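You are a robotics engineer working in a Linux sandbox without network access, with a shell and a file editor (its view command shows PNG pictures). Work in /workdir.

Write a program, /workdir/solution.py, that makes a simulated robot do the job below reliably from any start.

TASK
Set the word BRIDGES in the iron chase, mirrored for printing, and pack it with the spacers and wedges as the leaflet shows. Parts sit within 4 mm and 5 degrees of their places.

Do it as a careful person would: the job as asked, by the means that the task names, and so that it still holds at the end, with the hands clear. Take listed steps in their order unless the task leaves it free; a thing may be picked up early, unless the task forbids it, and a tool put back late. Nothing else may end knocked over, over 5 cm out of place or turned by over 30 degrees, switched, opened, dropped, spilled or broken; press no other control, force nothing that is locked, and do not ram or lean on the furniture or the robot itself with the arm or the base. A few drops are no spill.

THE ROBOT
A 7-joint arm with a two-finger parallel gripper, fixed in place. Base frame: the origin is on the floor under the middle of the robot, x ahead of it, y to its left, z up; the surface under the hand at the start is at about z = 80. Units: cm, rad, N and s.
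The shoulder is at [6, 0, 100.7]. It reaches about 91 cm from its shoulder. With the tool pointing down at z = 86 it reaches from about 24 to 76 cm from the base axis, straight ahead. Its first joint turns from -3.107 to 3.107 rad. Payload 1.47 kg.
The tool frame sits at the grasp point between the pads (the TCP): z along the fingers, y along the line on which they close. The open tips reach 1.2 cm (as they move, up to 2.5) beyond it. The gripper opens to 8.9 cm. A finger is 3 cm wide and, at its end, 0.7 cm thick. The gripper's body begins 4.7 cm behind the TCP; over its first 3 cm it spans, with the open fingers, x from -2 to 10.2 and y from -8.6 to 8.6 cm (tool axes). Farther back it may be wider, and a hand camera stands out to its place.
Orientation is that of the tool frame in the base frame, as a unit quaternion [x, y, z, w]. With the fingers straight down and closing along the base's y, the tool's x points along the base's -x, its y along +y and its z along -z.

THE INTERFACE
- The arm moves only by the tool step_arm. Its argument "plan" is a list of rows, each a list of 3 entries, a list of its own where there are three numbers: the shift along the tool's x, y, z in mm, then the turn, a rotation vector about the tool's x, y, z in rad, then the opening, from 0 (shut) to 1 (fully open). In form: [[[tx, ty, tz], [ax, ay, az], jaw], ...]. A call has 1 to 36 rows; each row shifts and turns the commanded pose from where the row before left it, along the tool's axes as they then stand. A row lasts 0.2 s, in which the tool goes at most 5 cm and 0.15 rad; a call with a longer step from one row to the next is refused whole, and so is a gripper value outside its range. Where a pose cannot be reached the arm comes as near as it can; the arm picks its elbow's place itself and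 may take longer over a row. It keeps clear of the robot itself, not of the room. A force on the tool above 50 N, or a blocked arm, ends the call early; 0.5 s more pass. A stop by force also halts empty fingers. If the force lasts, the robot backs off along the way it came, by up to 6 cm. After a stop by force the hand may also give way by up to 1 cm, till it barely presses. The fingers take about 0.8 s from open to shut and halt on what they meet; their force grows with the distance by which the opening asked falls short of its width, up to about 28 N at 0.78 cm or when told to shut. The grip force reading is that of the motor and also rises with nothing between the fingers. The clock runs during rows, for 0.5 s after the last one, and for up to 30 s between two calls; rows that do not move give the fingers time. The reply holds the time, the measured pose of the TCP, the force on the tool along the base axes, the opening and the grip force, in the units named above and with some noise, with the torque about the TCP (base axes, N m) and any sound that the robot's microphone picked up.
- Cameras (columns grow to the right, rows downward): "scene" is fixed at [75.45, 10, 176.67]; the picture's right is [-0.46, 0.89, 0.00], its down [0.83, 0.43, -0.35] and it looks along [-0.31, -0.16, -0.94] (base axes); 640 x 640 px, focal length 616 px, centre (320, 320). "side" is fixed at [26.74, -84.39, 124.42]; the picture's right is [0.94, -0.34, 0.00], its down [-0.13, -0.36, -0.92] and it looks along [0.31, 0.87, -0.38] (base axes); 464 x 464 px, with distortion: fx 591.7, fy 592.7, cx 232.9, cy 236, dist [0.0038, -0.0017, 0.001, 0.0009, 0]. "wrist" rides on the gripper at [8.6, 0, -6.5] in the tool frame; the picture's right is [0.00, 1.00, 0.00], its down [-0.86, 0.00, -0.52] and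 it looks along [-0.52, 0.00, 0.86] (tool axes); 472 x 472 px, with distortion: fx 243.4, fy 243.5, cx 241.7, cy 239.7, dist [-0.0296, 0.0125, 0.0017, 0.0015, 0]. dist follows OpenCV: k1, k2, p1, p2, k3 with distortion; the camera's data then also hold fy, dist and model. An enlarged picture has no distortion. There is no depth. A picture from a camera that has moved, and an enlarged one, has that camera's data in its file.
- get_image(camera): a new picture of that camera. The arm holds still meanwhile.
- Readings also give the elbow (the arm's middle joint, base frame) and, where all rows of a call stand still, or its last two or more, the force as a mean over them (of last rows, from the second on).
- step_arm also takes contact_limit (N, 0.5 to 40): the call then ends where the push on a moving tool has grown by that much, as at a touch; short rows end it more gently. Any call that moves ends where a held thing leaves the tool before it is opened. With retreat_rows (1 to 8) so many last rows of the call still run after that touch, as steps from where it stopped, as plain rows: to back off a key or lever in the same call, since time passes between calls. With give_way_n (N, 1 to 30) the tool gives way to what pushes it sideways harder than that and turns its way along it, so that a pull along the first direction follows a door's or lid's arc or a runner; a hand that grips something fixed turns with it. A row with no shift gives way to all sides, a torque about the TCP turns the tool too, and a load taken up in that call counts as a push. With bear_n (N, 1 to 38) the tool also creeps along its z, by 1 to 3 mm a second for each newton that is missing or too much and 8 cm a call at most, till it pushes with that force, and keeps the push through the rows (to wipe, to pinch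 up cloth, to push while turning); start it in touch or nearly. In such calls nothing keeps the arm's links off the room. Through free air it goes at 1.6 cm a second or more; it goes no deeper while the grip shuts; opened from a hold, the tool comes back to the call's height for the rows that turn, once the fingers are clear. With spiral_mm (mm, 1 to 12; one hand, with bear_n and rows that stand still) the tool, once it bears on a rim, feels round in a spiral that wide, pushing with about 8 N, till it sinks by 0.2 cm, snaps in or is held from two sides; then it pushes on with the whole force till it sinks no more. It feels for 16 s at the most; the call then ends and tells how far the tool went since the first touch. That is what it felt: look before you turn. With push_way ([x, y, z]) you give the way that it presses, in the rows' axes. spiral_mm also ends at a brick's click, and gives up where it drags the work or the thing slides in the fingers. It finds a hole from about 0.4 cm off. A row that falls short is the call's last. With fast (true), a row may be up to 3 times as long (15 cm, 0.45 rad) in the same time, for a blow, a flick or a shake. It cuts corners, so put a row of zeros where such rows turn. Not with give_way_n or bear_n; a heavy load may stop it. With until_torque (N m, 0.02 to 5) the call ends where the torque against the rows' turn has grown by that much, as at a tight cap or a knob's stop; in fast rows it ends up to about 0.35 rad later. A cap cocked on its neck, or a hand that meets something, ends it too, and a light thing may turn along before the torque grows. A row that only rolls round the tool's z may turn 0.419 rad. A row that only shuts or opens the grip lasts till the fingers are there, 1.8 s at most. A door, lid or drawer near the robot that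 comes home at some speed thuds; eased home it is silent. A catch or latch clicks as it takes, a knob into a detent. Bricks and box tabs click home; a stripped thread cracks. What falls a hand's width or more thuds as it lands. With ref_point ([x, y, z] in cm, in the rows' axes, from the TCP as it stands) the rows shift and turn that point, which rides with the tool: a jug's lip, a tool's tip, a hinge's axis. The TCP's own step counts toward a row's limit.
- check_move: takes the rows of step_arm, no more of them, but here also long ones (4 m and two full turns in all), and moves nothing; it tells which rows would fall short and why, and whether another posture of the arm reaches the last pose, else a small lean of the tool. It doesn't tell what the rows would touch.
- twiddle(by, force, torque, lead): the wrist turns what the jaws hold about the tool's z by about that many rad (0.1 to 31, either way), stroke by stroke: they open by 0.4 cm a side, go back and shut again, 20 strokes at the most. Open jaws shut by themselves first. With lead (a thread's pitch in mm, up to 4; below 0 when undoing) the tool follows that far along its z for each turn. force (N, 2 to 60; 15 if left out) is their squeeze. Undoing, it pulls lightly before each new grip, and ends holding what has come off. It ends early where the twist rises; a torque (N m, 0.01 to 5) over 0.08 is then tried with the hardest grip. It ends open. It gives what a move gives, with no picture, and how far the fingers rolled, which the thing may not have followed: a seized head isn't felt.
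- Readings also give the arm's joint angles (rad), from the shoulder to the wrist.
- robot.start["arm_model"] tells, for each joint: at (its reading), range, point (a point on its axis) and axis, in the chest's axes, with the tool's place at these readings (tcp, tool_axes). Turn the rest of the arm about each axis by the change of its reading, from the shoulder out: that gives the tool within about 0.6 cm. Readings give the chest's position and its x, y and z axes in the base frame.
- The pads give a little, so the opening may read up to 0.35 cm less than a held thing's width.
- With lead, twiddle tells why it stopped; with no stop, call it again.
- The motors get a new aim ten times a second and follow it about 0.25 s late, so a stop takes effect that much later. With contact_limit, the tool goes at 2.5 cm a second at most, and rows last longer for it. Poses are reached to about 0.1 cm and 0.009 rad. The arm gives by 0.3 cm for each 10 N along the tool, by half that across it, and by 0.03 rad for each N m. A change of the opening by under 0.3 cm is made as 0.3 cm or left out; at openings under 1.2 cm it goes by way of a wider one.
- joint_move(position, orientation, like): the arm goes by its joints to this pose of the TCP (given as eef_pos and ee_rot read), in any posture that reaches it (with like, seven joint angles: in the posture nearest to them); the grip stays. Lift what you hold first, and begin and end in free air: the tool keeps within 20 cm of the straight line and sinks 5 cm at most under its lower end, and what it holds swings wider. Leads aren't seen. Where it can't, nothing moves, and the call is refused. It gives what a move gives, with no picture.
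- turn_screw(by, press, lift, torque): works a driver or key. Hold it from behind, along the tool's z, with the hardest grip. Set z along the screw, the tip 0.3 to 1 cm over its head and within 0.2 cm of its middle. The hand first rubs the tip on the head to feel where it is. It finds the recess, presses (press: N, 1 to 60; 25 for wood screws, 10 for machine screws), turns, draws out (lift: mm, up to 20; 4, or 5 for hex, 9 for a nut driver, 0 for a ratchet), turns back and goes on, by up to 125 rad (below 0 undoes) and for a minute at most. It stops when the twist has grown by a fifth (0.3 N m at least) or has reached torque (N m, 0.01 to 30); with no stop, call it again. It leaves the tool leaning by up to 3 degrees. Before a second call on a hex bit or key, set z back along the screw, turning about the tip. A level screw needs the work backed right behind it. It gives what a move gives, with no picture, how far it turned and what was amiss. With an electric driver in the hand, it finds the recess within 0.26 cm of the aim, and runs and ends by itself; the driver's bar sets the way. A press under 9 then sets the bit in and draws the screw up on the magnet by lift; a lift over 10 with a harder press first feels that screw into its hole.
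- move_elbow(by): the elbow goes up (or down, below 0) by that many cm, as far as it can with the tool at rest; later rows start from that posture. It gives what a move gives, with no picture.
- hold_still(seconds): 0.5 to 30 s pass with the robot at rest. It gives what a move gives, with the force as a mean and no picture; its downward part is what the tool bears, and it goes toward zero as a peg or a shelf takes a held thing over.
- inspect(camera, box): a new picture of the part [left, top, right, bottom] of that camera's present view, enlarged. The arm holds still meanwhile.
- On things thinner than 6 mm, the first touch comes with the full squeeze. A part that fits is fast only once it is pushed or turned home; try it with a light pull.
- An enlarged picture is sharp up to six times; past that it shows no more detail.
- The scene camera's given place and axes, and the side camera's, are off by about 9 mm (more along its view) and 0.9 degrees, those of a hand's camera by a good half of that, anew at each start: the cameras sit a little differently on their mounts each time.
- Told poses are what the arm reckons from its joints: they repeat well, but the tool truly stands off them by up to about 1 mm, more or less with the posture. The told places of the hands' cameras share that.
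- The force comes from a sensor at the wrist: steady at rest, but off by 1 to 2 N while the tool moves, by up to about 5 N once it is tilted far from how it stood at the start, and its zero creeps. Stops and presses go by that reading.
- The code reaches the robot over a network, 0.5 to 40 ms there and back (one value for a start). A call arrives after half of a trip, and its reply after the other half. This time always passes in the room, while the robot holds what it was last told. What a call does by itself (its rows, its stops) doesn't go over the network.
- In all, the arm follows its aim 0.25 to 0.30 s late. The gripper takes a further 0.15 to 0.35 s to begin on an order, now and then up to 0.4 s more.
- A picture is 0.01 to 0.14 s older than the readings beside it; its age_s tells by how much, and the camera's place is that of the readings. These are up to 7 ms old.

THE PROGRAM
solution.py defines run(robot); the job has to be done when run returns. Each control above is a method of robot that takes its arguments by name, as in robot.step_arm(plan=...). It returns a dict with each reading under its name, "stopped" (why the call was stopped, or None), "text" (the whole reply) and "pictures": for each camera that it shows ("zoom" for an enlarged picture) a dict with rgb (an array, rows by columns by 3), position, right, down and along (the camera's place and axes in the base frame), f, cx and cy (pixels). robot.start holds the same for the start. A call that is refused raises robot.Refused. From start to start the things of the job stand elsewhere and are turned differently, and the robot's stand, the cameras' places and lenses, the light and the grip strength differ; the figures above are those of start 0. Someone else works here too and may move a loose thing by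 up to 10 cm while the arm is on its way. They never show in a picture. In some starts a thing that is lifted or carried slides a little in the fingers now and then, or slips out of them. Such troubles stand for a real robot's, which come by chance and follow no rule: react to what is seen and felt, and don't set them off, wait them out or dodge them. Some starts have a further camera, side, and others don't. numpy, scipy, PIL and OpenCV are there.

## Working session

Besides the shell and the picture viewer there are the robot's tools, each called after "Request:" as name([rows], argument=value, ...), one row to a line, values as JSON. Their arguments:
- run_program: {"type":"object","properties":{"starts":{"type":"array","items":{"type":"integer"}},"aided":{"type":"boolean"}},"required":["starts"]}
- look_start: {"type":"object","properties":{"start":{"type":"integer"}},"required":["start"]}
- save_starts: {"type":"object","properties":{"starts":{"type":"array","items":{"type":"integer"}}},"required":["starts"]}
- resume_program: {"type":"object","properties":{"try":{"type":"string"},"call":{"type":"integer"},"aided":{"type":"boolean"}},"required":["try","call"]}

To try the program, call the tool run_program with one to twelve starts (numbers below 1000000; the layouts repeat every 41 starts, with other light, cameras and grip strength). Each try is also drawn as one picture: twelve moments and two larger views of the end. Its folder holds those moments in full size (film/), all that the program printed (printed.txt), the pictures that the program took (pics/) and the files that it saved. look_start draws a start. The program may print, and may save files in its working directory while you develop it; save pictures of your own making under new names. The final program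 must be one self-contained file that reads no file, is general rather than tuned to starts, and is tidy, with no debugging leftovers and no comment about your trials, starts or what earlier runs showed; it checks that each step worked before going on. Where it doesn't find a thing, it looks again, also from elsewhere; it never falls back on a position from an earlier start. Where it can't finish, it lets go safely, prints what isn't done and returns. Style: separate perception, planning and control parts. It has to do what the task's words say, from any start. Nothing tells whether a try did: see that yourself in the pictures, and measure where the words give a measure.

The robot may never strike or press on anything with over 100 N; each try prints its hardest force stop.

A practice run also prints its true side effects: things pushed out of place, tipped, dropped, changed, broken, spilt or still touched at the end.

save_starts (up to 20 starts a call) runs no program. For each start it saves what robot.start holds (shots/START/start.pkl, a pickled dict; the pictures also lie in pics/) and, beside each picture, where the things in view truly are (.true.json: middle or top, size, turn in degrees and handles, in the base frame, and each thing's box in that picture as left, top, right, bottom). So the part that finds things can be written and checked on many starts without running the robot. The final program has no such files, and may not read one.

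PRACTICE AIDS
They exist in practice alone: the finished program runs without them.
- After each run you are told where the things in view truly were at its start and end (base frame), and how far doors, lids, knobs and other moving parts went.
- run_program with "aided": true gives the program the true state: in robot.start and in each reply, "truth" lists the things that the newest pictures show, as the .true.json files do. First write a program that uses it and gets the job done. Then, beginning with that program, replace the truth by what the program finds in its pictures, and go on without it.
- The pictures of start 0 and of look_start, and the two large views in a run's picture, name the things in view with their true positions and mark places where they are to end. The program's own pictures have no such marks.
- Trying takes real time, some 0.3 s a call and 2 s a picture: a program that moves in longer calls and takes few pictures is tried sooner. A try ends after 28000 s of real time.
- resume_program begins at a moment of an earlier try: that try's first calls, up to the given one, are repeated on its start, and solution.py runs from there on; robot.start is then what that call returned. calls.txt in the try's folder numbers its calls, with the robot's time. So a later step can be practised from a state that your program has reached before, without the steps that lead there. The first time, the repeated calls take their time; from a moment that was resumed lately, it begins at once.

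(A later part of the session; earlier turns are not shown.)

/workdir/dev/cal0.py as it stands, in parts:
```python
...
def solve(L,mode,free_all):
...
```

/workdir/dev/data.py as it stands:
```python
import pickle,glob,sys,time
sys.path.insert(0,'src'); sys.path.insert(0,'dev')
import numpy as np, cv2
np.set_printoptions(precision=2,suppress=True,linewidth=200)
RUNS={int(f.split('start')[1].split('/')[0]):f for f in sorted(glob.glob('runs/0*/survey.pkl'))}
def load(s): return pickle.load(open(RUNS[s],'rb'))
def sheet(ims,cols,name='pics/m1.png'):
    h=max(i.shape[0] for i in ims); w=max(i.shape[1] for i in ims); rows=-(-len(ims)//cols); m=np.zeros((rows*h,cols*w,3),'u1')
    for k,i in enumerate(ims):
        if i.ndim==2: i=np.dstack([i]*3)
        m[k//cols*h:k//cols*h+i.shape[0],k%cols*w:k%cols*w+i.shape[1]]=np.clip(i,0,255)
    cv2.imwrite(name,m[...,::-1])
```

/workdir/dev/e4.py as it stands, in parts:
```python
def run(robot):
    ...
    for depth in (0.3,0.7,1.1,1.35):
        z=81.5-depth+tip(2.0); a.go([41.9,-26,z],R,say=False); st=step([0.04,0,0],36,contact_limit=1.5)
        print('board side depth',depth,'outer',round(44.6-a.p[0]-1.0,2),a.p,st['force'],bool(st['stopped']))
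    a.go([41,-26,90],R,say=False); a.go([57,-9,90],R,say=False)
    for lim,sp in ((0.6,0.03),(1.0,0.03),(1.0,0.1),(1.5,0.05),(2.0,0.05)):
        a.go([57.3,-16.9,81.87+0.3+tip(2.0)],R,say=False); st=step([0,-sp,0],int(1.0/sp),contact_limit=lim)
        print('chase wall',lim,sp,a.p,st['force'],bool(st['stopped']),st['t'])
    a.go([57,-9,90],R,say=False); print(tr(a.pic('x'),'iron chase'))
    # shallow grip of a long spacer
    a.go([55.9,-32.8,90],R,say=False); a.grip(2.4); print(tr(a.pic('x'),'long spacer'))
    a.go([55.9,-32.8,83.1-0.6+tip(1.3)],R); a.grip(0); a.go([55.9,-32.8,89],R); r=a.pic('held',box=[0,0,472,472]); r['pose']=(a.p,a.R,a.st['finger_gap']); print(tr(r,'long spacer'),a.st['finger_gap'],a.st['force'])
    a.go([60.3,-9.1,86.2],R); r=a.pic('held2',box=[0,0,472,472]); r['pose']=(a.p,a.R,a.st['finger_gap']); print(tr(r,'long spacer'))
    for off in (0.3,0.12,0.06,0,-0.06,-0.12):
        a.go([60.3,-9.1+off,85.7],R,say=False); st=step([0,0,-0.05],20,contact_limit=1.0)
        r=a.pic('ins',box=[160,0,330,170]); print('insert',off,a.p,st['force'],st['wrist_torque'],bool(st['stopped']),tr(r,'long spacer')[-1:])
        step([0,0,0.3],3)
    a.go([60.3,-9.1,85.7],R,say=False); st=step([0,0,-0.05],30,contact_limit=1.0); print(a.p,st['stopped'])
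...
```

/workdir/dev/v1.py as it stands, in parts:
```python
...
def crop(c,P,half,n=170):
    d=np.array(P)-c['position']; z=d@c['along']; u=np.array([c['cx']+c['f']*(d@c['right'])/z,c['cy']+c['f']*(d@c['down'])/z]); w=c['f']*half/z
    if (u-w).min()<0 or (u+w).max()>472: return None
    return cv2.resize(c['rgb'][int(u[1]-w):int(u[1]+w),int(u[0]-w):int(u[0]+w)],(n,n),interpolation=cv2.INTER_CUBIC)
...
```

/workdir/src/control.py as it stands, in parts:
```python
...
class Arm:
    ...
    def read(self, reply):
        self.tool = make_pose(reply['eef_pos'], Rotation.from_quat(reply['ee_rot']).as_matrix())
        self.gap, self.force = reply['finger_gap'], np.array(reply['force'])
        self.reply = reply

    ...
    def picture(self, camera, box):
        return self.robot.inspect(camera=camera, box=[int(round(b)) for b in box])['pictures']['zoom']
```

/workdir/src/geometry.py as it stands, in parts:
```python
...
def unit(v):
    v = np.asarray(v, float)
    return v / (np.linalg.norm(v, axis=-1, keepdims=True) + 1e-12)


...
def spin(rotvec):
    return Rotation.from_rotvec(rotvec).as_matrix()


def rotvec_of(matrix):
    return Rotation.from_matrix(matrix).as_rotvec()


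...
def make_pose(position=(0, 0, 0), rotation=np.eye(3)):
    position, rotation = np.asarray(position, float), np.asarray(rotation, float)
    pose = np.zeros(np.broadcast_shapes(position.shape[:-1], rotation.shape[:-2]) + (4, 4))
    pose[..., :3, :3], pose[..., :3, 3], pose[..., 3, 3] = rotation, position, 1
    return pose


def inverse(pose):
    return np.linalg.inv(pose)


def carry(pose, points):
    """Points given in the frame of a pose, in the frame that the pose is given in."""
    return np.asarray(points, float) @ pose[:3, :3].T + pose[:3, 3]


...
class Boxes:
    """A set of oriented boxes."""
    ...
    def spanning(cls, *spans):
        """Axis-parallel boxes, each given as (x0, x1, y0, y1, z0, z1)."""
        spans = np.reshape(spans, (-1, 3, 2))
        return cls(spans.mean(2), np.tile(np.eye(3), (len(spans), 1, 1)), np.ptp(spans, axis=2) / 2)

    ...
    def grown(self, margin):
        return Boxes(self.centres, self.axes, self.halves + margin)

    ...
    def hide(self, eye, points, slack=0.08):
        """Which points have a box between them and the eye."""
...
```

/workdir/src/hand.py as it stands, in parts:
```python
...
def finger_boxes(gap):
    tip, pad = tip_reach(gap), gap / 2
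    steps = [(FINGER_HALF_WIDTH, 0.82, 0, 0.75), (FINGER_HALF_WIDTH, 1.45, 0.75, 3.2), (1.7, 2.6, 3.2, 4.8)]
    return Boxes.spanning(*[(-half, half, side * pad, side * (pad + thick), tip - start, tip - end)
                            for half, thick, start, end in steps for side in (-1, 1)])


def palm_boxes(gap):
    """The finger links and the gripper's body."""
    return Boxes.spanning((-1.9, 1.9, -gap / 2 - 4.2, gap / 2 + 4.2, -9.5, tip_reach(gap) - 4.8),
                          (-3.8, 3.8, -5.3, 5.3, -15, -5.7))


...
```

View /workdir/pics/m1.png

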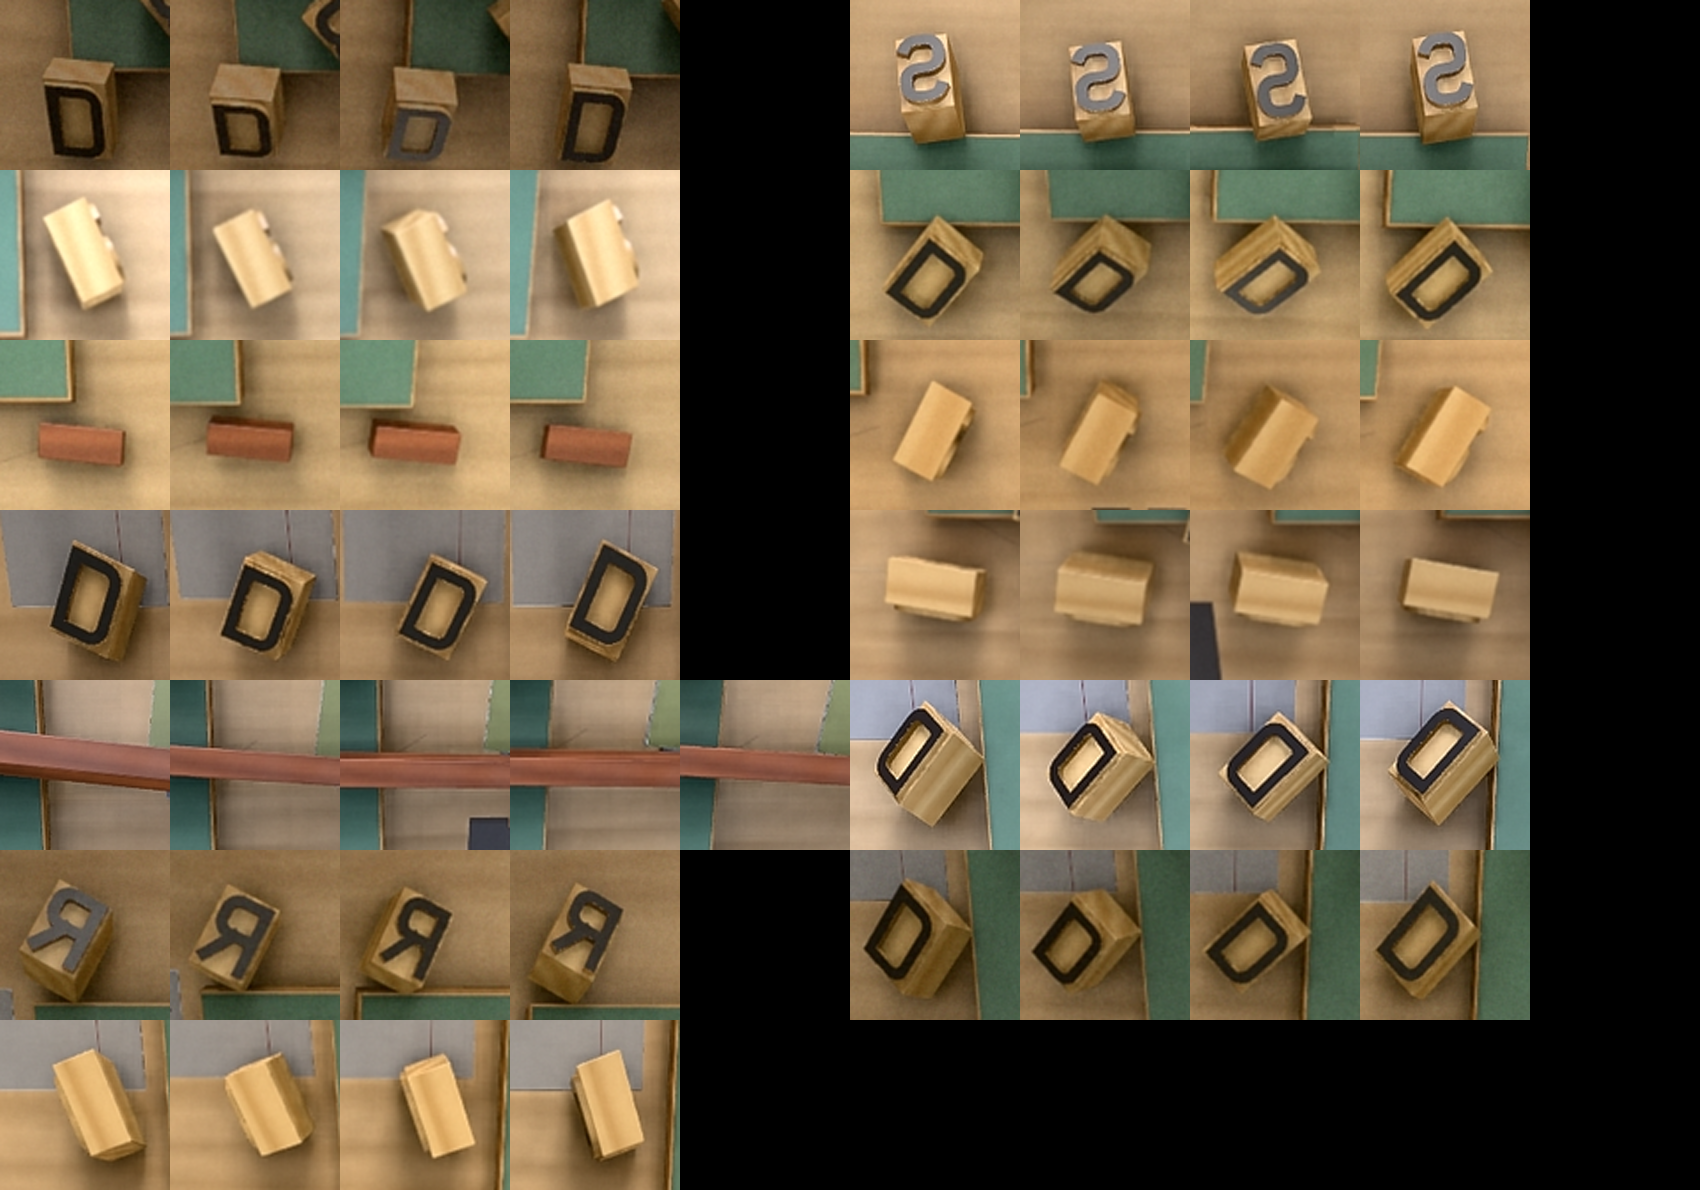

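```bash
cd /workdir
cat > src/parts.py <<'E'
from hand import *
WOOD, INK, RED, BRASS, STEEL, GREEN = range(6)


@dataclass
class Marks:
    """Sample points on a thing.  An edge mark has a direction, a face mark a colour."""
    points: np.ndarray
    ways: np.ndarray
    normals: np.ndarray     # two for each mark; it shows where either is turned to the eye
    colours: np.ndarray     # -1 on edges
    weights: np.ndarray

    def __add__(self, other):
        return Marks(*[np.concatenate(pair) for pair in zip(vars(self).values(), vars(other).values())])

    def __getitem__(self, which):
        return Marks(*[column[which] for column in vars(self).values()])

    def placed(self, pose):
        turn = pose[:3, :3].T
        return Marks(carry(pose, self.points), self.ways @ turn, self.normals @ turn, self.colours, self.weights)


def joined(pieces):
    return sum(pieces[1:], pieces[0])


def edge_marks(a, b, normals, spacing=0.14, weight=1.0):
    """Marks along a straight edge, short of its corners."""
    a, b = np.array(a, float), np.array(b, float)
    length = np.linalg.norm(b - a)
    count = int(np.clip(length / spacing, 1, 44))
    along = 0.5 + (1 - min(0.24 / length, 0.5)) * ((np.arange(count) + 0.5) / count - 0.5)
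    return Marks(a + along[:, None] * (b - a), np.tile(unit(b - a), (count, 1)),
                 np.broadcast_to(np.array(normals, float), (count, 2, 3)), np.full(count, -1),
                 np.full(count, weight * np.sqrt(length / count * spacing)))


def face_marks(points, normal, colours, weight):
    count = len(points)
    return Marks(np.array(points, float), np.zeros((count, 3)), np.broadcast_to(np.array(normal, float), (count, 2, 3)),
                 np.broadcast_to(colours, count), np.full(count, weight / count))


def grid(xs, ys, zs):
    return np.array(list(itertools.product(np.atleast_1d(xs), np.atleast_1d(ys), np.atleast_1d(zs))), float)


def block_marks(span, colour, skip=()):
    """Edges and faces of an axis-parallel block, without the faces whose normals are in skip."""
    span = np.reshape(span, (3, 2)).astype(float)
    pieces = []
    for (i, j), (si, sj) in itertools.product(((0, 1), (0, 2), (1, 2)), itertools.product((0, 1), repeat=2)):
        ends = span.T.copy()
        ends[:, i], ends[:, j] = span[i, si], span[j, sj]
        pieces.append(edge_marks(*ends, [np.eye(3)[i] * (2 * si - 1), np.eye(3)[j] * (2 * sj - 1)]))
    for i, side in itertools.product(range(3), (0, 1)):
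        normal = np.eye(3)[i] * (2 * side - 1)
        if not any(normal @ other > 0.5 for other in skip):
            axes = [np.linspace(lo + 0.3, hi - 0.3, int(np.clip((hi - lo) / 0.6, 2, 14))) for lo, hi in span]
            axes[i] = span[i, side]
            pieces.append(face_marks(grid(*axes), normal, colour, 0.5 * np.delete(np.ptp(span, axis=1), i).sum()))
    return joined(pieces)


def border_marks(half_x, half_y, z, facing):
    """A level rectangle's edges; facing gives, from a side's outward normal, the normal that makes it show."""
    corners = [np.array([sx * half_x, sy * half_y, z]) for sx, sy in ((1, -1), (1, 1), (-1, 1), (-1, -1))]
    return joined([edge_marks(a, b, facing(unit(np.cross(b - a, Z))))
                   for a, b in zip(corners, corners[1:] + corners[:1])])


@dataclass(eq=False)
class Shape:
    """A rigid thing in its own frame: z up from the middle of its foot, x along it or across a letter."""
    name: str
    kind: str
    size: tuple
    boxes: Boxes        # what the hand has to keep clear of
    solid: Boxes        # what blocks the view
    marks: Marks
    symmetric: bool = True      # the same after half a turn about z

    @property
    def radius(self):
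        return np.hypot(*self.size[:2]) / 2

    def centre(self, pose):
        return carry(pose, Z * self.size[2] / 2)


# The mirrored glyphs as strokes with rounded corners, and the widths of their blocks.
GLYPHS = {
    'B': (2.6, [[(.87, -1.8), (.87, 1.8)], [(1.14, 1.53), (-.77, 1.53), (-.77, .09), (1.14, .09)],
                [(1.14, .09), (-.87, .09), (-.87, -1.53), (1.14, -1.53)]]),
    'R': (2.7, [[(.92, -1.8), (.92, 1.8)], [(1.19, 1.53), (-.82, 1.53), (-.82, -.09), (1.19, -.09)],
                [(.07, 0), (-.95, -1.66)]]),
    'I': (1.3, [[(0, -1.8), (0, 1.8)]]),
    'D': (2.8, [[(.97, -1.8), (.97, 1.8)], [(1.24, 1.53), (-.97, 1.53), (-.97, -1.53), (1.24, -1.53)]]),
    'G': (2.9, [[(-1.09, .92), (-.8, 1.53), (1.02, 1.53), (1.02, -1.53), (-1.02, -1.53), (-1.02, .11)],
                [(-1.29, -.15), (.16, -.15)]]),
    'E': (2.2, [[(.68, -1.8), (.68, 1.8)], [(.95, 1.53), (-.95, 1.53)], [(.95, .06), (-.68, .06)],
                [(.95, -1.53), (-.95, -1.53)]]),
    'S': (2.4, [[(-.84, .92), (-.55, 1.53), (.77, 1.53), (.77, 0), (-.77, 0), (-.77, -1.53), (.55, -1.53),
                 (.84, -.92)]])}
LETTER_LENGTH, LETTER_HEIGHT, LETTER_SHOULDER = 4.0, 2.3, 2.03


def glyph_mask(strokes):
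    """A glyph drawn at 100 pixels a cm about the middle of a 500 pixel square; rows go along y."""
    mask = np.zeros((500, 500), np.uint8)
    for stroke in map(np.array, strokes):
        line = [stroke[0]]
        for a, b, c in zip(stroke, stroke[1:], stroke[2:]):
            p, q = (b + (end - b) * min(0.5, 0.65 / np.linalg.norm(end - b)) for end in (a, c))
            line += [(1 - t) ** 2 * p + 2 * t * (1 - t) * b + t * t * q for t in np.linspace(0.01, 0.99, 9)]
        line = np.array(line + [stroke[-1]])
        ways = unit(np.diff(line, axis=0))
        across = unit(np.r_[ways[:1], ways[:-1] + ways[1:], ways[-1:]])[:, ::-1] * [0.265, -0.265]
        outline = np.r_[line + across, (line - across)[::-1]]
        cv2.fillPoly(mask, [np.round((outline * 100 + 250) * 16).astype(np.int32)], 1, shift=4)
    return mask


def letter_shape(letter):
    width, strokes = GLYPHS[letter]
    mask = glyph_mask(strokes)
    body = (-width / 2, width / 2, -LETTER_LENGTH / 2, LETTER_LENGTH / 2, 0, LETTER_SHOULDER)
    pieces = [block_marks(body, WOOD, skip=[Z])]
    for contour in cv2.findContours(mask, cv2.RETR_LIST, cv2.CHAIN_APPROX_NONE)[0]:
        line = np.c_[(contour[:, 0] - 250) / 100, np.full(len(contour), LETTER_HEIGHT)]
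        ahead, behind = unit(np.roll(line, -8, 0) - line), unit(line - np.roll(line, 8, 0))
        keep = np.flatnonzero((ahead * behind).sum(1) > 0.85)[::13]
        pieces.append(Marks(line[keep], unit(ahead + behind)[keep], np.tile(Z, (len(keep), 2, 1)),
                            np.full(len(keep), -1), np.full(len(keep), 0.14)))
    points = grid(np.arange(0.1 - width / 2, width / 2, 0.2), np.arange(-1.9, 2, 0.2), LETTER_HEIGHT)
    depth = ndimage.distance_transform_edt(mask) - ndimage.distance_transform_edt(1 - mask)
    depth = depth[tuple(np.round(points[:, 1::-1] * 100 + 250).astype(int).T)] / 100
    pieces += [face_marks(points[depth > 0.14], Z, INK, 8), face_marks(points[depth < -0.14], Z, WOOD, 8)]
    return Shape(f'letter {letter}', 'letter', (width, LETTER_LENGTH, LETTER_HEIGHT),
                 Boxes.spanning(body, (0.15 - width / 2, width / 2 - 0.15, -1.8, 1.8, 1, LETTER_HEIGHT)),
                 Boxes.spanning(body), joined(pieces), symmetric=letter in 'IS')


def spacer_shape(name, length):
    body = (-length / 2, length / 2, -0.65, 0.65, 0, 1.6)
    return Shape(name, 'spacer', (length, 1.3, 1.6), Boxes.spanning(body), Boxes.spanning(body), block_marks(body, RED))


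def wedge_shape(name, length):
    """A steel bar that narrows towards its foot, with a brass knob on a neck."""
    bar, foot = (-length / 2, length / 2, -0.75, 0.75, 0.9, 1.4), (-length / 2, length / 2, -0.57, 0.57, 0, 0.9)
    neck, knob = (-0.55, 0.55, -0.38, 0.38, 1.4, 2.25), (-1.3, 1.3, -0.6, 0.6, 2.25, 3.87)
    rounded_knob = (-1.24, 1.24, -0.54, 0.54, 2.31, 3.81)
    bar_marks, foot_marks = block_marks(bar, STEEL, skip=[X, -X, Y, -Y]), block_marks(foot, STEEL, skip=[X, -X, Y, -Y, Z])
    knob_marks = block_marks(rounded_knob, BRASS)
    knob_marks.weights *= np.where(knob_marks.colours < 0, 0.6, 2)
    marks = bar_marks[bar_marks.points[:, 2] > 1.35] + foot_marks[foot_marks.points[:, 2] < 0.05] + knob_marks
    return Shape(name, 'wedge', (length, 1.5, 3.87), Boxes.spanning(bar, foot, neck, knob),
                 Boxes.spanning(bar, foot, neck, rounded_knob), marks)


CHASE_SIZE, CHASE_ROOM, CHASE_FLOOR = (22.4, 10.7, 1.3), (20.06, 8.3), 0.37


def chase_shape():
    (long, wide, high), (room_long, room_wide) = np.array(CHASE_SIZE) / [2, 2, 1], np.array(CHASE_ROOM) / 2
    boxes = Boxes.spanning((-long, long, -wide, wide, 0, CHASE_FLOOR),
                           *[(-long, long, s * room_wide, s * wide, 0, high) for s in (-1, 1)],
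                           *[(s * room_long, s * long, -wide, wide, 0, high) for s in (-1, 1)])
    marks = (border_marks(room_long, room_wide, high, lambda out: out)
             + border_marks(room_long, room_wide, 0.5, lambda out: -out)
             + border_marks(long, wide, high, lambda out: -out)
             + face_marks(grid(np.linspace(-9, 9, 10), [-3, 0, 3], CHASE_FLOOR), Z, STEEL, 15)
             + face_marks(grid(np.linspace(-10.6, 10.6, 12), [-4.75, 4.75], high), Z, INK, 15)
             + face_marks(grid([-12.5, 12.5], np.linspace(-5, 5, 6), 0), Z, GREEN, 15))
    return Shape('chase', 'chase', CHASE_SIZE, boxes, boxes, marks)


def board_shape():
    body = Boxes.spanning((-34, 34, -9.5, 9.5, 0, 1.5))
    return Shape('board', 'board', (68, 19, 1.5), body, body, border_marks(33.8, 9.3, 1.5, lambda out: Z))


def leaflet_shape():
    """A sheet that slopes back along y from the middle of its lower edge, and the stand behind it."""
    slope = make_pose(0.5 * Z, spin(X * np.radians(60)))
    sheet = border_marks(21, 15.05, 0, lambda out: Z).placed(slope @ make_pose(15.05 * Y))
    solid = Boxes.spanning((-21, 21, 0, 30.1, -0.6, 0)).placed(slope)
    stand = Boxes.spanning((-21.3, 21.3, -0.3, 30.4, -1, 0.1)).placed(slope) + Boxes.spanning(
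        (-21.3, 21.3, -0.5, 19.6, 0, 1.2), (-21.3, 21.3, 7, 19.6, 0, 12), (-21.3, 21.3, 13, 19.6, 0, 22))
    return Shape('leaflet', 'leaflet', (42, 19.3, 26.5), stand, solid, sheet, symmetric=False)


LETTERS = [letter_shape(letter) for letter in 'BRIDGES']
LONG_SPACER, SHORT_SPACER = spacer_shape('long spacer', 19.9), spacer_shape('short spacer', 4.0)
LONG_WEDGE, SHORT_WEDGE = wedge_shape('long wedge', 14.0), wedge_shape('short wedge', 3.8)
CHASE, BOARD, LEAFLET = chase_shape(), board_shape(), leaflet_shape()


@dataclass(eq=False)
class Thing:
    """A shape at a pose, with how well the pictures bore that out."""
    shape: Shape
    pose: np.ndarray
    match: float = 1.0
    evidence: float = 0.0

    @property
    def centre(self):
        return self.shape.centre(self.pose)

    @property
    def boxes(self):
        return self.shape.boxes.placed(self.pose)

    @property
    def solid(self):
        return self.shape.solid.placed(self.pose)
E
cat > src/vision.py <<'E'
from parts import *
# ======================================================================================
# Perception
# ======================================================================================


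class Lens:
    """What is known of the wrist camera: where it sits on the hand, and its colour cast."""

    def __init__(self, picture, tool):
        self.told = inverse(tool) @ make_pose(picture['position'], picture_axes(picture))
        self.mount = self.told.copy()
        self.focal, self.centre = picture['f'], np.array([picture['cx'], picture['cy']])
        self.size = np.array(picture['rgb'].shape[1::-1])
        self.white = np.ones(3)


def picture_axes(picture):
    return Rotation.from_matrix(np.array([picture['right'], picture['down'], picture['along']]).T).as_matrix()


def sample(image, pixels):
    pixels = np.asarray(pixels, np.float32)
    rows = pixels.reshape(len(pixels), -1, 2)
    values = cv2.remap(image, rows[..., 0], rows[..., 1], cv2.INTER_LINEAR, borderMode=cv2.BORDER_REPLICATE)
    return values.reshape(pixels.shape[:-1] + image.shape[2:])


class View:
    """An undistorted wrist picture and the pose of the hand that took it."""

    def __init__(self, picture, tool, gap, lens):
        self.lens, self.rgb = lens, picture['rgb'].astype(np.float32)
        self.focal, self.centre = picture['f'], np.array([picture['cx'], picture['cy']]) - 0.5
        self.size = np.array(self.rgb.shape[1::-1])
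        self.tool = make_pose(tool[:3, 3], picture_axes(picture) @ lens.told[:3, :3].T)
        self.hand = (finger_boxes(gap) + palm_boxes(gap)).placed(self.tool)
        grey = self.rgb.mean(2, keepdims=True)
        self.tones = np.dstack([grey, (self.rgb[..., :1] - self.rgb[..., 1:2]) * 0.9,
                                (grey - self.rgb[..., 2:]) * 1.1])
        self.cache = {}

    @property
    def eye(self):
        return self.tool @ self.lens.mount

    def project(self, points, eye=None):
        eye = self.eye if eye is None else eye
        local = (points - eye[:3, 3]) @ eye[:3, :3]
        return local[..., :2] / np.maximum(local[..., 2:], 0.1) * self.focal + self.centre

    def scale(self, point):
        """Pixels for each cm at a point."""
        return self.focal / max((point - self.eye[:3, 3]) @ self.eye[:3, 2], 1)

    def frames(self, points, border=4):
        pixels = self.project(points)
        return ((pixels > border) & (pixels < self.size - 1 - border)).all(-1)

    def shows(self, points, blockers=Boxes()):
        return self.frames(points) & ~(self.hand.grown(0.1) + blockers).hide(self.eye[:3, 3], points)

    def facing(self, marks):
        """How squarely the better of each mark's faces is turned to the eye."""
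        return (marks.normals * unit(self.eye[:3, 3] - marks.points)[..., None, :]).sum(-1).max(-1)

    def smooth(self, blur):
        key = round(float(blur), 1)
        if key not in self.cache:
            self.cache[key] = cv2.GaussianBlur(self.tones, (0, 0), key)
        return self.cache[key]

    def edges_near(self, marks, reach):
        """For each edge mark: its normal in the picture, the offset of the best edge along it, its strength."""
        pixels = self.project(marks.points)
        ways = unit(self.project(marks.points + 0.01 * marks.ways) - pixels)
        normals = ways[:, ::-1] * [1, -1]
        step = max(0.5, reach / 6)
        offsets = np.arange(-10, 11) * step
        spots = (pixels[:, None, None] + offsets[:, None, None] * normals[:, None, None]
                 + np.array([[-1.5], [0], [1.5]]) * max(step, 1) * ways[:, None, None])
        patch = sample(self.smooth(2 ** round(np.log2(step)) * 0.8 + 0.4), spots)
        level = patch[..., 0].mean(axis=(1, 2))[:, None] + 25
        across = np.linalg.norm((patch[:, 2:] - patch[:, :-2]).mean(2), axis=2) / level
        along = np.linalg.norm(patch[:, 1:-1, 2] - patch[:, 1:-1, 0], axis=2) / level * step / (1.5 * max(step, 1))
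        before, here, after = across[:, :-2], across[:, 1:-1], across[:, 2:]
        strength = here ** 2 / (here ** 2 + 4 * along[:, 1:-1] ** 2 + (0.04 * np.sqrt(step)) ** 2)
        strength *= (here >= before) & (here > after)
        places = offsets[2:-2] + step * np.clip(0.5 * (before - after) / np.minimum(before - 2 * here + after, -1e-9), -1, 1)
        best = np.argmax(strength * here ** 0.3 * np.exp(-0.5 * (places / reach * 1.5) ** 2), axis=1)
        rows = np.arange(len(best))
        return normals, places[rows, best], strength[rows, best]


def showing(view, thing, blockers):
    """Which marks of a thing show in a view, and the marks where the thing stands."""
    marks = thing.shape.marks.placed(thing.pose)
    seen = (view.facing(marks) > np.where(marks.colours < 0, 0.03, 0.25)) & view.frames(marks.points)
    if seen.any():
        seen[seen] = view.shows(marks.points[seen], thing.solid.grown(-0.03) + blockers)
    return seen, marks


def nudged(pose, change):
    """A pose shifted along and turned about its own axes."""
    return pose @ make_pose(change[:3], spin(change[3:]))


def fit(thing, views, reaches, spread, blockers=Boxes(), lens_spread=None):
    """Moves a thing until its edges lie on those in the pictures.

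    Reaches are the distances (cm) at which edges are sought, round after round.  Spread is how far the
    pose is expected to be off along and about its own axes.  With lens_spread the camera's place on the
    hand is fitted too.
    """
    lens, start, mount = views[0].lens, thing.pose, views[0].lens.mount
    spread = np.r_[spread, np.zeros(6) if lens_spread is None else lens_spread]
    free, change = np.flatnonzero(spread), np.zeros(12)
    thing = Thing(thing.shape, start)
    for reach in reaches:
        found = []
        for view in views:
            seen, marks = showing(view, thing, blockers)
            seen &= marks.colours < 0
            if seen.sum() > 5:
                scale = view.scale(thing.centre)
                pixels = max(reach * scale, 1.5)
                normals, offsets, strength = view.edges_near(marks[seen], pixels)
                aim = (view.project(marks.points[seen]) * normals).sum(1) + offsets
                found.append((view, thing.shape.marks.points[seen], normals, aim, scale,
                              strength * marks.weights[seen], np.full(len(aim), pixels / scale)))
        if not found:
            break

        def misses(c):
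            pose, place = nudged(start, c[:6]), nudged(mount, c[6:])
            return np.concatenate([((view.project(carry(pose, points), view.tool @ place) * normals).sum(1) - aim) / scale
                                   for view, points, normals, aim, scale, *_ in found])

        trust, width = (np.concatenate([row[k] for row in found]) for k in (5, 6))
        miss = misses(change)
        slopes = np.array([(misses(change + 1e-4 * np.eye(12)[k]) - miss) / 1e-4 for k in free]).T
        step = np.zeros(len(free))
        for _ in range(4):
            weights = trust / (0.5 * width) ** 2 / (1 + ((miss + slopes @ step) / (0.4 * width)) ** 2)
            step = -np.linalg.solve(slopes.T @ (slopes * weights[:, None]) + np.diag(spread[free] ** -2.0),
                                    slopes.T @ (weights * miss) + change[free] / spread[free] ** 2)
        change[free] += step
        thing.pose, lens.mount = nudged(start, change[:6]), nudged(mount, change[6:])
    return thing
E
cat >> dev/data.py <<'E'
def views(D):
    from vision import Lens,View,make_pose,Rotation
    st=D['start']; lens=Lens(st['pictures']['wrist'],make_pose(st['eef_pos'],Rotation.from_quat(st['ee_rot']).as_matrix()))
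    return lens,{tag:View(p,T,g,lens) for tag,p,T,g in D['log'] if tag!='scene'}
def true_thing(t):
    import parts as P
    n=t['name']; S={s.name.lower():s for s in P.LETTERS+[P.LONG_SPACER,P.SHORT_SPACER,P.LONG_WEDGE,P.SHORT_WEDGE]}
    S.update({'iron chase':P.CHASE,'typesetting board':P.BOARD})
    s=S.get(n.replace(' block',''))
    if n=='printing forme leaflet': return P.Thing(P.LEAFLET,P.make_pose([t['centre'][0]-9.65,t['centre'][1],80],P.spin(P.Z*np.radians(t['yaw']))))
    if s is None: return None
    T=P.Thing(s,P.make_pose([*t['centre'][:2],t['foot_top_z'][0]],P.spin(P.Z*np.radians(t['yaw'])))); T.t=t; return T
def truths(D): return [x for l in D['truth'].values() for x in map(true_thing,l) if x]
def draw(view,things,blockers=None,up=2):
    from vision import showing,Boxes
    im=cv2.resize(view.rgb.astype('u1'),None,fx=up,fy=up,interpolation=cv2.INTER_CUBIC)
    for t in things:
        seen,m=showing(view,t,blockers or Boxes()); seen&=m.colours<0
        for u in view.project(m.points[seen]): cv2.circle(im,tuple(int(x) for x in ((u+.5)*up-.5)*16),10,(255,0,255),-1,cv2.LINE_AA,4)
    return im
def cut(view,im,P,half,n=200,up=2):
    u=(view.project(np.array(P))+.5)*up; w=half*view.scale(np.array(P))*up
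    M=np.array([[n/2/w,0,n/2-u[0]*n/2/w],[0,n/2/w,n/2-u[1]*n/2/w]]); return cv2.warpAffine(im,M,(n,n),flags=cv2.INTER_LINEAR)
E
cat > dev/t1.py <<'E'
from data import *
from vision import *
out={}
for s in sorted(RUNS):
    D=load(s); lens,V=views(D); T=truths(D); ch=[t for t in T if t.shape is CHASE][0]; t0=time.time()
    S=[v for k,v in V.items() if k[0] in 'sh']; C=[v for k,v in V.items() if k[0]=='c']
    c=fit(ch,S,[1.2,.8,.5,.3,.2],[1,1,1,0,0,.05])
    c=fit(c,S+C,[1.5,1.2,1,.8,.6,.4,.3,.2,.12,.1],[1,1,.5,0,0,.03],lens_spread=[.5]*3+[.012]*3)
    ch2=inverse(lens.told)@lens.mount
    per=[(fit(c,[v],[.15,.1],[.2,.2,0,0,0,.01]).pose-c.pose)[:2,3] for v in C]
    b=fit([t for t in T if t.shape is BOARD][0],S,[.5,.3,.2],[1,1,1,0,0,.03]); L=[t for t in T if t.shape is LEAFLET]
    l=fit(L[0],S,[.8,.5,.3,.2],[1,1,1,0,0,.03]).pose-L[0].pose if L else np.eye(4)
    print(s,'mount',(lens.mount-lens.told)[:3,3],rotvec_of(ch2[:3,:3])*100,'chase',(c.pose-ch.pose)[:3,3],'per view sd',np.std(per,0),'board',(b.pose-c.pose)[:3,3],'leaf',l[:3,3],round(time.time()-t0,1))
    out[s]=(lens.mount,c.pose)
pickle.dump(out,open('dev/mounts.pkl','wb'))
E
python3 dev/t1.py
```

```text
0 mount [ 0.33  0.34 -0.24] [ 1.05  0.28 -0.04] chase [-0.09  0.01 -0.01] per view sd [0.06 0.03] board [-3.22 -0.03 -1.43] leaf [-0.1  -0.02  0.11] 1.2
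2 mount [0.85 0.11 0.41] [ 0.92  1.22 -1.03] chase [ 0.01  0.09 -0.09] per view sd [0.01 0.04] board [-3.19  0.01 -1.36] leaf [0.02 0.08 0.07] 1.0
4 mount [ 0.08 -0.21  0.37] [-0.03 -0.09  0.4 ] chase [-0.03  0.07 -0.04] per view sd [0.01 0.02] board [-3.19 -0.01 -1.42] leaf [-0.04  0.07  0.07] 1.0
8 mount [0.37 0.06 0.26] [-0.27 -0.04 -0.33] chase [-0.02  0.06 -0.13] per view sd [0.03 0.05] board [-3.21 -0.   -1.43] leaf [-0.02  0.07  0.03] 1.0
9 mount [ 0.53  0.08 -0.36] [ 0.14  0.4  -0.36] chase [-0.03  0.06 -0.08] per view sd [0.01 0.02] board [-3.2  -0.01 -1.45] leaf [-0.03  0.04  0.02] 0.9
10 mount [ 0.11  0.24 -0.24] [ 1.3  -0.67 -1.32] chase [-0.03 -0.03 -0.08] per view sd [0.02 0.01] board [-3.19 -0.01 -1.51] leaf [-0.02 -0.07  0.02] 0.8
11 mount [ 0.49 -0.1   0.54] [-0.09 -0.56 -0.33] chase [ 0.02 -0.02 -0.07] per view sd [0.01 0.01] board [-3.19  0.   -1.39] leaf [ 0.03 -0.01  0.11] 0.9
13 mount [-0.02 -0.31 -0.39] [0.61 0.9  0.01] chase [ 0.02  0.   -0.05] per view sd [0.02 0.02] board [-3.19 -0.   -1.44] leaf [0.03 0.   0.04] 1.0
14 mount [ 0.1  -0.29  0.39] [-0.25  0.59  0.42] chase [-0.05  0.02 -0.11] per view sd [0.01 0.02] board [-3.19  0.   -1.41] leaf [-0.05  0.02  0.01] 0.9
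17 mount [-0.19  0.51 -0.02] [ 0.56  0.9  -0.  ] chase [ 0.02  0.03 -0.09] per view sd [0.01 0.01] board [-3.19  0.   -1.45] leaf [0.02 0.05 0.08] 0.9
19 mount [ 0.52 -0.45 -0.3 ] [-0.33 -0.13 -0.02] chase [-0.02  0.   -0.13] per view sd [0.02 0.02] board [-3.19  0.01 -1.41] leaf [-0.01  0.03 -0.02] 0.9
```

```bash
cd /workdir && cat > dev/t2.py <<'E'
from data import *
from vision import *
from collections import defaultdict
M=pickle.load(open('dev/mounts.pkl','rb')); G=defaultdict(list); COL=defaultdict(list)
def collect(th,Vs,key,blk,reach=.15):
    for v in Vs:
        seen,m=showing(v,th,blk); seen&=m.colours<0
        if seen.sum()<5: continue
        sc=v.scale(th.centre); n,off,st=v.edges_near(m[seen],max(1.5,reach*sc)); L=th.shape.marks[seen]; P=m.points[seen]
        J=np.stack([((v.project(P+.01*th.pose[:3,k])-v.project(P))*n).sum(1)/.01 for k in range(3)],1)/sc
        for p,w,nn,j,o,s in zip(L.points,L.ways,L.normals,J,off/sc,st):
            k=key(p,w,nn)
            if k and s>.4 and abs(o)<reach: G[(th.shape.kind,)+k].append(np.r_[j*np.sign(p+[1e-9,1e-9,1]),o])
def kc(p,w,n):
    ax='end' if abs(w[1])>.9 else 'side'; return (ax,'floor' if p[2]<1 else 'outer' if abs(p[0])>10.5 or abs(p[1])>5 else 'top')
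def kp(p,w,n):
    if p[2]>2.29 and p[2]<2.305: return None
    return ('xyz'[np.argmax(abs(w))],round(p[2],1) if abs(w[2])<.5 else 0)
for s in sorted(RUNS):
    D=load(s); lens,V=views(D); T=truths(D); lens.mount,cp=M[s]; Vs=list(V.values())
    b=fit([t for t in T if t.shape is BOARD][0],Vs,[.5,.3,.2],[1,1,1,0,0,.03]); z=b.pose[2,3]+1.5
    cp=cp.copy(); cp[2,3]=z; ch=Thing(CHASE,cp); collect(ch,[v for k,v in V.items() if k[0]=='c'],kc,Boxes(),.2)
    parts=[t for t in T if t.shape.kind in('letter','spacer','wedge') and not t.t['tilt'] and abs(t.pose[2,3]-81.5)<.05]
    for t in parts:
        blk=sum([o.solid for o in parts if o is not t],ch.solid); t.pose[2,3]=z
        f=fit(t,Vs,[.3,.2,.12],[.3,.3,0,0,0,.05],blk); collect(f,Vs,kp,blk)
    print(s,round(z,2),end='; ')
print()
for k in sorted(G,key=str):
    A=np.array(G[k]); J,o=A[:,:3],A[:,3]; x=np.zeros(3)
    for it in range(5):
        w=1/(1+((o-J@x)/.04)**2); x=np.linalg.solve(J.T@(J*w[:,None])+.5*np.eye(3),J.T@(w*o))
    print(k,len(A),'outward x,y / up',np.round(x,3).tolist(),'mad',round(np.median(abs(o-J@x)),3))
E
python3 dev/t2.py
```

```text
0 81.58; 2 81.54; 4 81.56; 8 81.45; 9 81.49; 10 81.48; 11 81.56; 13 81.53; 14 81.49; 17 81.48; 19 81.48; 
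('chase', 'end', 'floor') 5982 outward x,y / up [0.003, 0.0, -0.086] mad 0.019
('chase', 'end', 'outer') 5583 outward x,y / up [0.02, -0.0, -0.118] mad 0.019
('chase', 'side', 'floor') 6438 outward x,y / up [-0.0, -0.01, -0.074] mad 0.013
('chase', 'side', 'outer') 6880 outward x,y / up [-0.0, -0.02, -0.06] mad 0.023
('chase', 'side', 'top') 481 outward x,y / up [-0.0, 0.04, 0.016] mad 0.009
('letter', 'x', np.float64(0.0)) 6053 outward x,y / up [0.0, 0.006, 0.028] mad 0.02
('letter', 'x', np.float64(2.0)) 10619 outward x,y / up [-0.0, 0.025, -0.029] mad 0.03
('letter', 'y', np.float64(0.0)) 11186 outward x,y / up [-0.003, 0.0, 0.005] mad 0.018
('letter', 'y', np.float64(2.0)) 20240 outward x,y / up [0.02, 0.0, -0.032] mad 0.027
('letter', 'z', 0) 12947 outward x,y / up [-0.013, -0.016, 0.0] mad 0.026
('spacer', 'x', np.float64(0.0)) 8794 outward x,y / up [-0.0, -0.024, -0.036] mad 0.026
('spacer', 'x', np.float64(1.6)) 18626 outward x,y / up [-0.0, 0.004, -0.049] mad 0.024
('spacer', 'y', np.float64(0.0)) 2609 outward x,y / up [-0.032, -0.0, -0.018] mad 0.022
('spacer', 'y', np.float64(1.6)) 4228 outward x,y / up [-0.004, -0.0, -0.056] mad 0.021
('spacer', 'z', 0) 5752 outward x,y / up [-0.028, -0.026, 0.0] mad 0.028
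('wedge', 'x', np.float64(0.0)) 6167 outward x,y / up [-0.0, -0.173, -0.39] mad 0.026
('wedge', 'x', np.float64(1.4)) 17022 outward x,y / up [0.0, 0.015, -0.052] mad 0.02
('wedge', 'x', np.float64(2.3)) 4224 outward x,y / up [0.0, 0.045, 0.094] mad 0.023
('wedge', 'x', np.float64(3.8)) 8828 outward x,y / up [-0.0, 0.023, -0.079] mad 0.024
('wedge', 'y', np.float64(0.0)) 1252 outward x,y / up [0.013, 0.0, -0.009] mad 0.024
('wedge', 'y', np.float64(1.4)) 4907 outward x,y / up [-0.011, -0.0, -0.054] mad 0.017
('wedge', 'y', np.float64(2.3)) 1794 outward x,y / up [0.002, -0.0, 0.035] mad 0.023
('wedge', 'y', np.float64(3.8)) 3540 outward x,y / up [-0.031, 0.0, 0.018] mad 0.058
('wedge', 'z', 0) 5775 outward x,y / up [-0.027, -0.033, 0.0] mad 0.033
```

```bash
cd /workdir && python3 - <<'E'
s=open('src/parts.py').read()
s=s.replace("""border_marks(room_long, room_wide, high, lambda out: out)""","""border_marks(room_long + 0.03, room_wide + 0.03, high - 0.02, lambda out: out)""")
s=s.replace("room_wide, 0.5, lambda","room_wide, 0.44, lambda").replace("border_marks(long, wide, high, lambda","border_marks(long, wide, high - 0.07, lambda")
s=s.replace("(20.06, 8.3), 0.37","(20.06, 8.28), 0.37").replace("4.0, 2.3, 2.03","4.0, 2.3, 2.0")
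open('src/parts.py','w').write(s)
E
python3 dev/t1.py | cut -c1-190; cat > dev/t3.py <<'E'
from data import *
from vision import *
M=pickle.load(open('dev/mounts.pkl','rb'))
im=np.full((800,1500,3),255,'u1'); cols=[(200,150,50),(0,0,0),(255,0,0),(200,200,0),(0,120,255),(0,180,0)]; ALL=[[] for _ in range(6)]
for s in sorted(RUNS):
    D=load(s); lens,V=views(D); T=truths(D); lens.mount,cp=M[s]; Vs=list(V.values()); ch=Thing(CHASE,cp)
    parts=[t for t in T if t.shape.kind in('letter','spacer','wedge') and not t.t['tilt']]
    C=[[] for _ in range(6)]; W=[]
    for t in parts+[ch]:
        blk=sum([o.solid for o in parts+[ch] if o is not t]+[o.solid for o in T if o.shape is LEAFLET],Boxes())
        f=fit(t,Vs,[.3,.2,.12],[.3,.3,.1,0,0,.05],blk)
        for v in Vs:
            seen,m=showing(v,f,blk); seen&=m.colours>=0
            if seen.sum()<3: continue
            c=sample(cv2.GaussianBlur(v.rgb,(0,0),.8),v.project(m.points[seen]))
            for k in range(6):
                if t is ch and k==STEEL: W+=list(c[m.colours[seen]==k])
                else: C[k]+=list(c[m.colours[seen]==k])
    w=np.median(W,0); print(s,w,end=' ')
    for k in range(6):
        c=np.array(C[k])/(w/w.mean())+6; u=np.log(c[:,0]/c[:,1]); v=np.log(c[:,1]/c[:,2]); l=c.mean(1)
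        ALL[k].append(np.c_[u,v,l]); print('|',np.round(np.median(u),2),np.round(np.median(v),2),end='')
        for a,b,ll in list(zip(u,v,l))[::max(1,len(u)//250)]:
            cv2.circle(im,(int(300+a*400),int(650-b*400)),1,cols[k],-1); cv2.circle(im,(int(850+ll*2.4),int(650-b*400)),1,cols[k],-1)
    print()
for k in range(6): print(k,np.percentile(np.concatenate(ALL[k]),[2,10,50,90,98],axis=0).T.round(2).tolist())
for g in np.arange(-.6,1.7,.2): cv2.line(im,(0,int(650-g*400)),(1500,int(650-g*400)),(200,200,200) if abs(g)>.01 else (0,0,0)); g<1.3 and cv2.line(im,(int(300+g*400),0),(int(300+g*400),800),(200,200,200) if abs(g)>.01 else (0,0,0))
sheet([im],1)
E
python3 dev/t3.py
```

```text
0 mount [ 0.31  0.34 -0.24] [ 1.08  0.28 -0.05] chase [-0.09  0.01  0.06] per view sd [0.06 0.03] board [-3.22 -0.03 -1.5 ] leaf [-0.09 -0.02  0.11] 1.1
2 mount [0.84 0.11 0.42] [ 0.93  1.23 -1.03] chase [ 0.01  0.09 -0.03] per view sd [0.01 0.04] board [-3.18  0.01 -1.44] leaf [0.02 0.08 0.05] 0.9
4 mount [ 0.07 -0.21  0.38] [-0.03 -0.09  0.4 ] chase [-0.03  0.07  0.02] per view sd [0.01 0.01] board [-3.19 -0.01 -1.49] leaf [-0.04  0.07  0.06] 0.9
8 mount [0.36 0.06 0.26] [-0.24 -0.05 -0.34] chase [-0.02  0.06 -0.06] per view sd [0.03 0.05] board [-3.21 -0.   -1.5 ] leaf [-0.02  0.07  0.03] 0.9
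9 mount [ 0.52  0.08 -0.35] [ 0.15  0.4  -0.37] chase [-0.03  0.06 -0.02] per view sd [0.01 0.02] board [-3.2  -0.01 -1.52] leaf [-0.03  0.04  0.01] 0.9
10 mount [ 0.1   0.24 -0.23] [ 1.33 -0.68 -1.32] chase [-0.03 -0.03 -0.02] per view sd [0.02 0.01] board [-3.19 -0.01 -1.58] leaf [-0.02 -0.07  0.01] 0.8
11 mount [ 0.48 -0.1   0.54] [-0.08 -0.56 -0.34] chase [ 0.02 -0.02 -0.  ] per view sd [0.01 0.01] board [-3.19  0.   -1.46] leaf [ 0.03 -0.01  0.1 ] 0.9
13 mount [-0.02 -0.31 -0.38] [0.62 0.91 0.02] chase [0.03 0.   0.02] per view sd [0.02 0.02] board [-3.19 -0.   -1.52] leaf [0.03 0.   0.03] 0.9
14 mount [ 0.09 -0.29  0.4 ] [-0.25  0.58  0.42] chase [-0.05  0.02 -0.05] per view sd [0.01 0.02] board [-3.19  0.01 -1.49] leaf [-0.05  0.02 -0.  ] 0.9
17 mount [-0.19  0.51 -0.01] [ 0.55  0.9  -0.  ] chase [ 0.02  0.03 -0.02] per view sd [0.01 0.01] board [-3.19  0.   -1.52] leaf [0.02 0.05 0.07] 1.0
19 mount [ 0.52 -0.45 -0.3 ] [-0.32 -0.13 -0.02] chase [-0.02  0.   -0.07] per view sd [0.02 0.02] board [-3.19  0.   -1.48] leaf [-0.    0.03 -0.02] 1.0
0 [202.72 197.81 192.3 ] | 0.21 0.38| 0.1 0.14| 0.48 0.36| 0.21 0.92| -0.0 0.01| -0.28 0.2
2 [114.18 109.08  99.28] | 0.22 0.43| 0.14 0.24| 0.52 0.49| 0.21 1.06| -0.01 0.01| -0.29 0.26
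4 [184.76 186.32 185.1 ] | 0.21 0.39| 0.05 0.1| 0.5 0.37| 0.22 0.95| -0.0 0.01| -0.31 0.19
8 [165.99 175.78 188.64] | 0.22 0.38| 0.1 0.06| 0.53 0.32| 0.22 0.99| -0.0 0.01| -0.4 0.16
9 [190.56 194.02 183.83] | 0.21 0.39| 0.07 0.14| 0.48 0.36| 0.22 0.93| -0.0 0.01| -0.27 0.19
10 [211.94 204.   185.42] | 0.21 0.39| 0.1 0.18| 0.48 0.39| 0.21 0.86| -0.0 0.0| -0.25 0.2
11 [142.02 139.46 133.91] | 0.23 0.46| 0.09 0.13| 0.55 0.47| 0.23 1.26| -0.0 0.01| -0.43 0.24
13 [156.95 157.43 158.88] | 0.23 0.42| 0.11 0.12| 0.54 0.41| 0.23 1.09| -0.01 0.01| -0.36 0.21
14 [161.14 170.75 186.76] | 0.22 0.37| 0.05 0.0| 0.53 0.33| 0.22 0.98| -0.01 0.01| -0.34 0.15
17 [154.72 153.49 145.6 ] | 0.23 0.48| 0.12 0.28| 0.52 0.53| 0.23 1.16| 0.0 0.01| -0.3 0.28
19 [142.37 138.52 130.01] | 0.23 0.52| 0.14 0.28| 0.55 0.62| 0.22 1.3| -0.01 0.0| -0.41 0.35
0 [[-0.02, 0.13, 0.22, 0.27, 0.34], [0.25, 0.32, 0.41, 0.73, 1.17], [46.32, 69.45, 115.82, 161.45, 189.63]]
1 [[-0.06, 0.0, 0.1, 0.25, 0.32], [-0.1, -0.01, 0.15, 0.47, 0.7], [30.2, 36.2, 54.33, 71.53, 84.08]]
2 [[0.18, 0.4, 0.51, 0.64, 0.73], [0.21, 0.28, 0.42, 0.92, 1.19], [22.35, 32.93, 77.92, 115.19, 135.14]]
3 [[0.02, 0.1, 0.22, 0.25, 0.28], [0.35, 0.64, 1.04, 1.81, 2.09], [32.99, 41.62, 101.41, 148.2, 165.34]]
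4 [[-0.02, -0.01, -0.0, 0.06, 0.13], [-0.01, -0.0, 0.01, 0.15, 0.37], [55.32, 88.42, 162.38, 212.22, 229.65]]
5 [[-0.47, -0.43, -0.32, -0.25, -0.23], [0.14, 0.16, 0.2, 0.32, 0.37], [42.29, 49.07, 72.37, 89.71, 97.82]]
```

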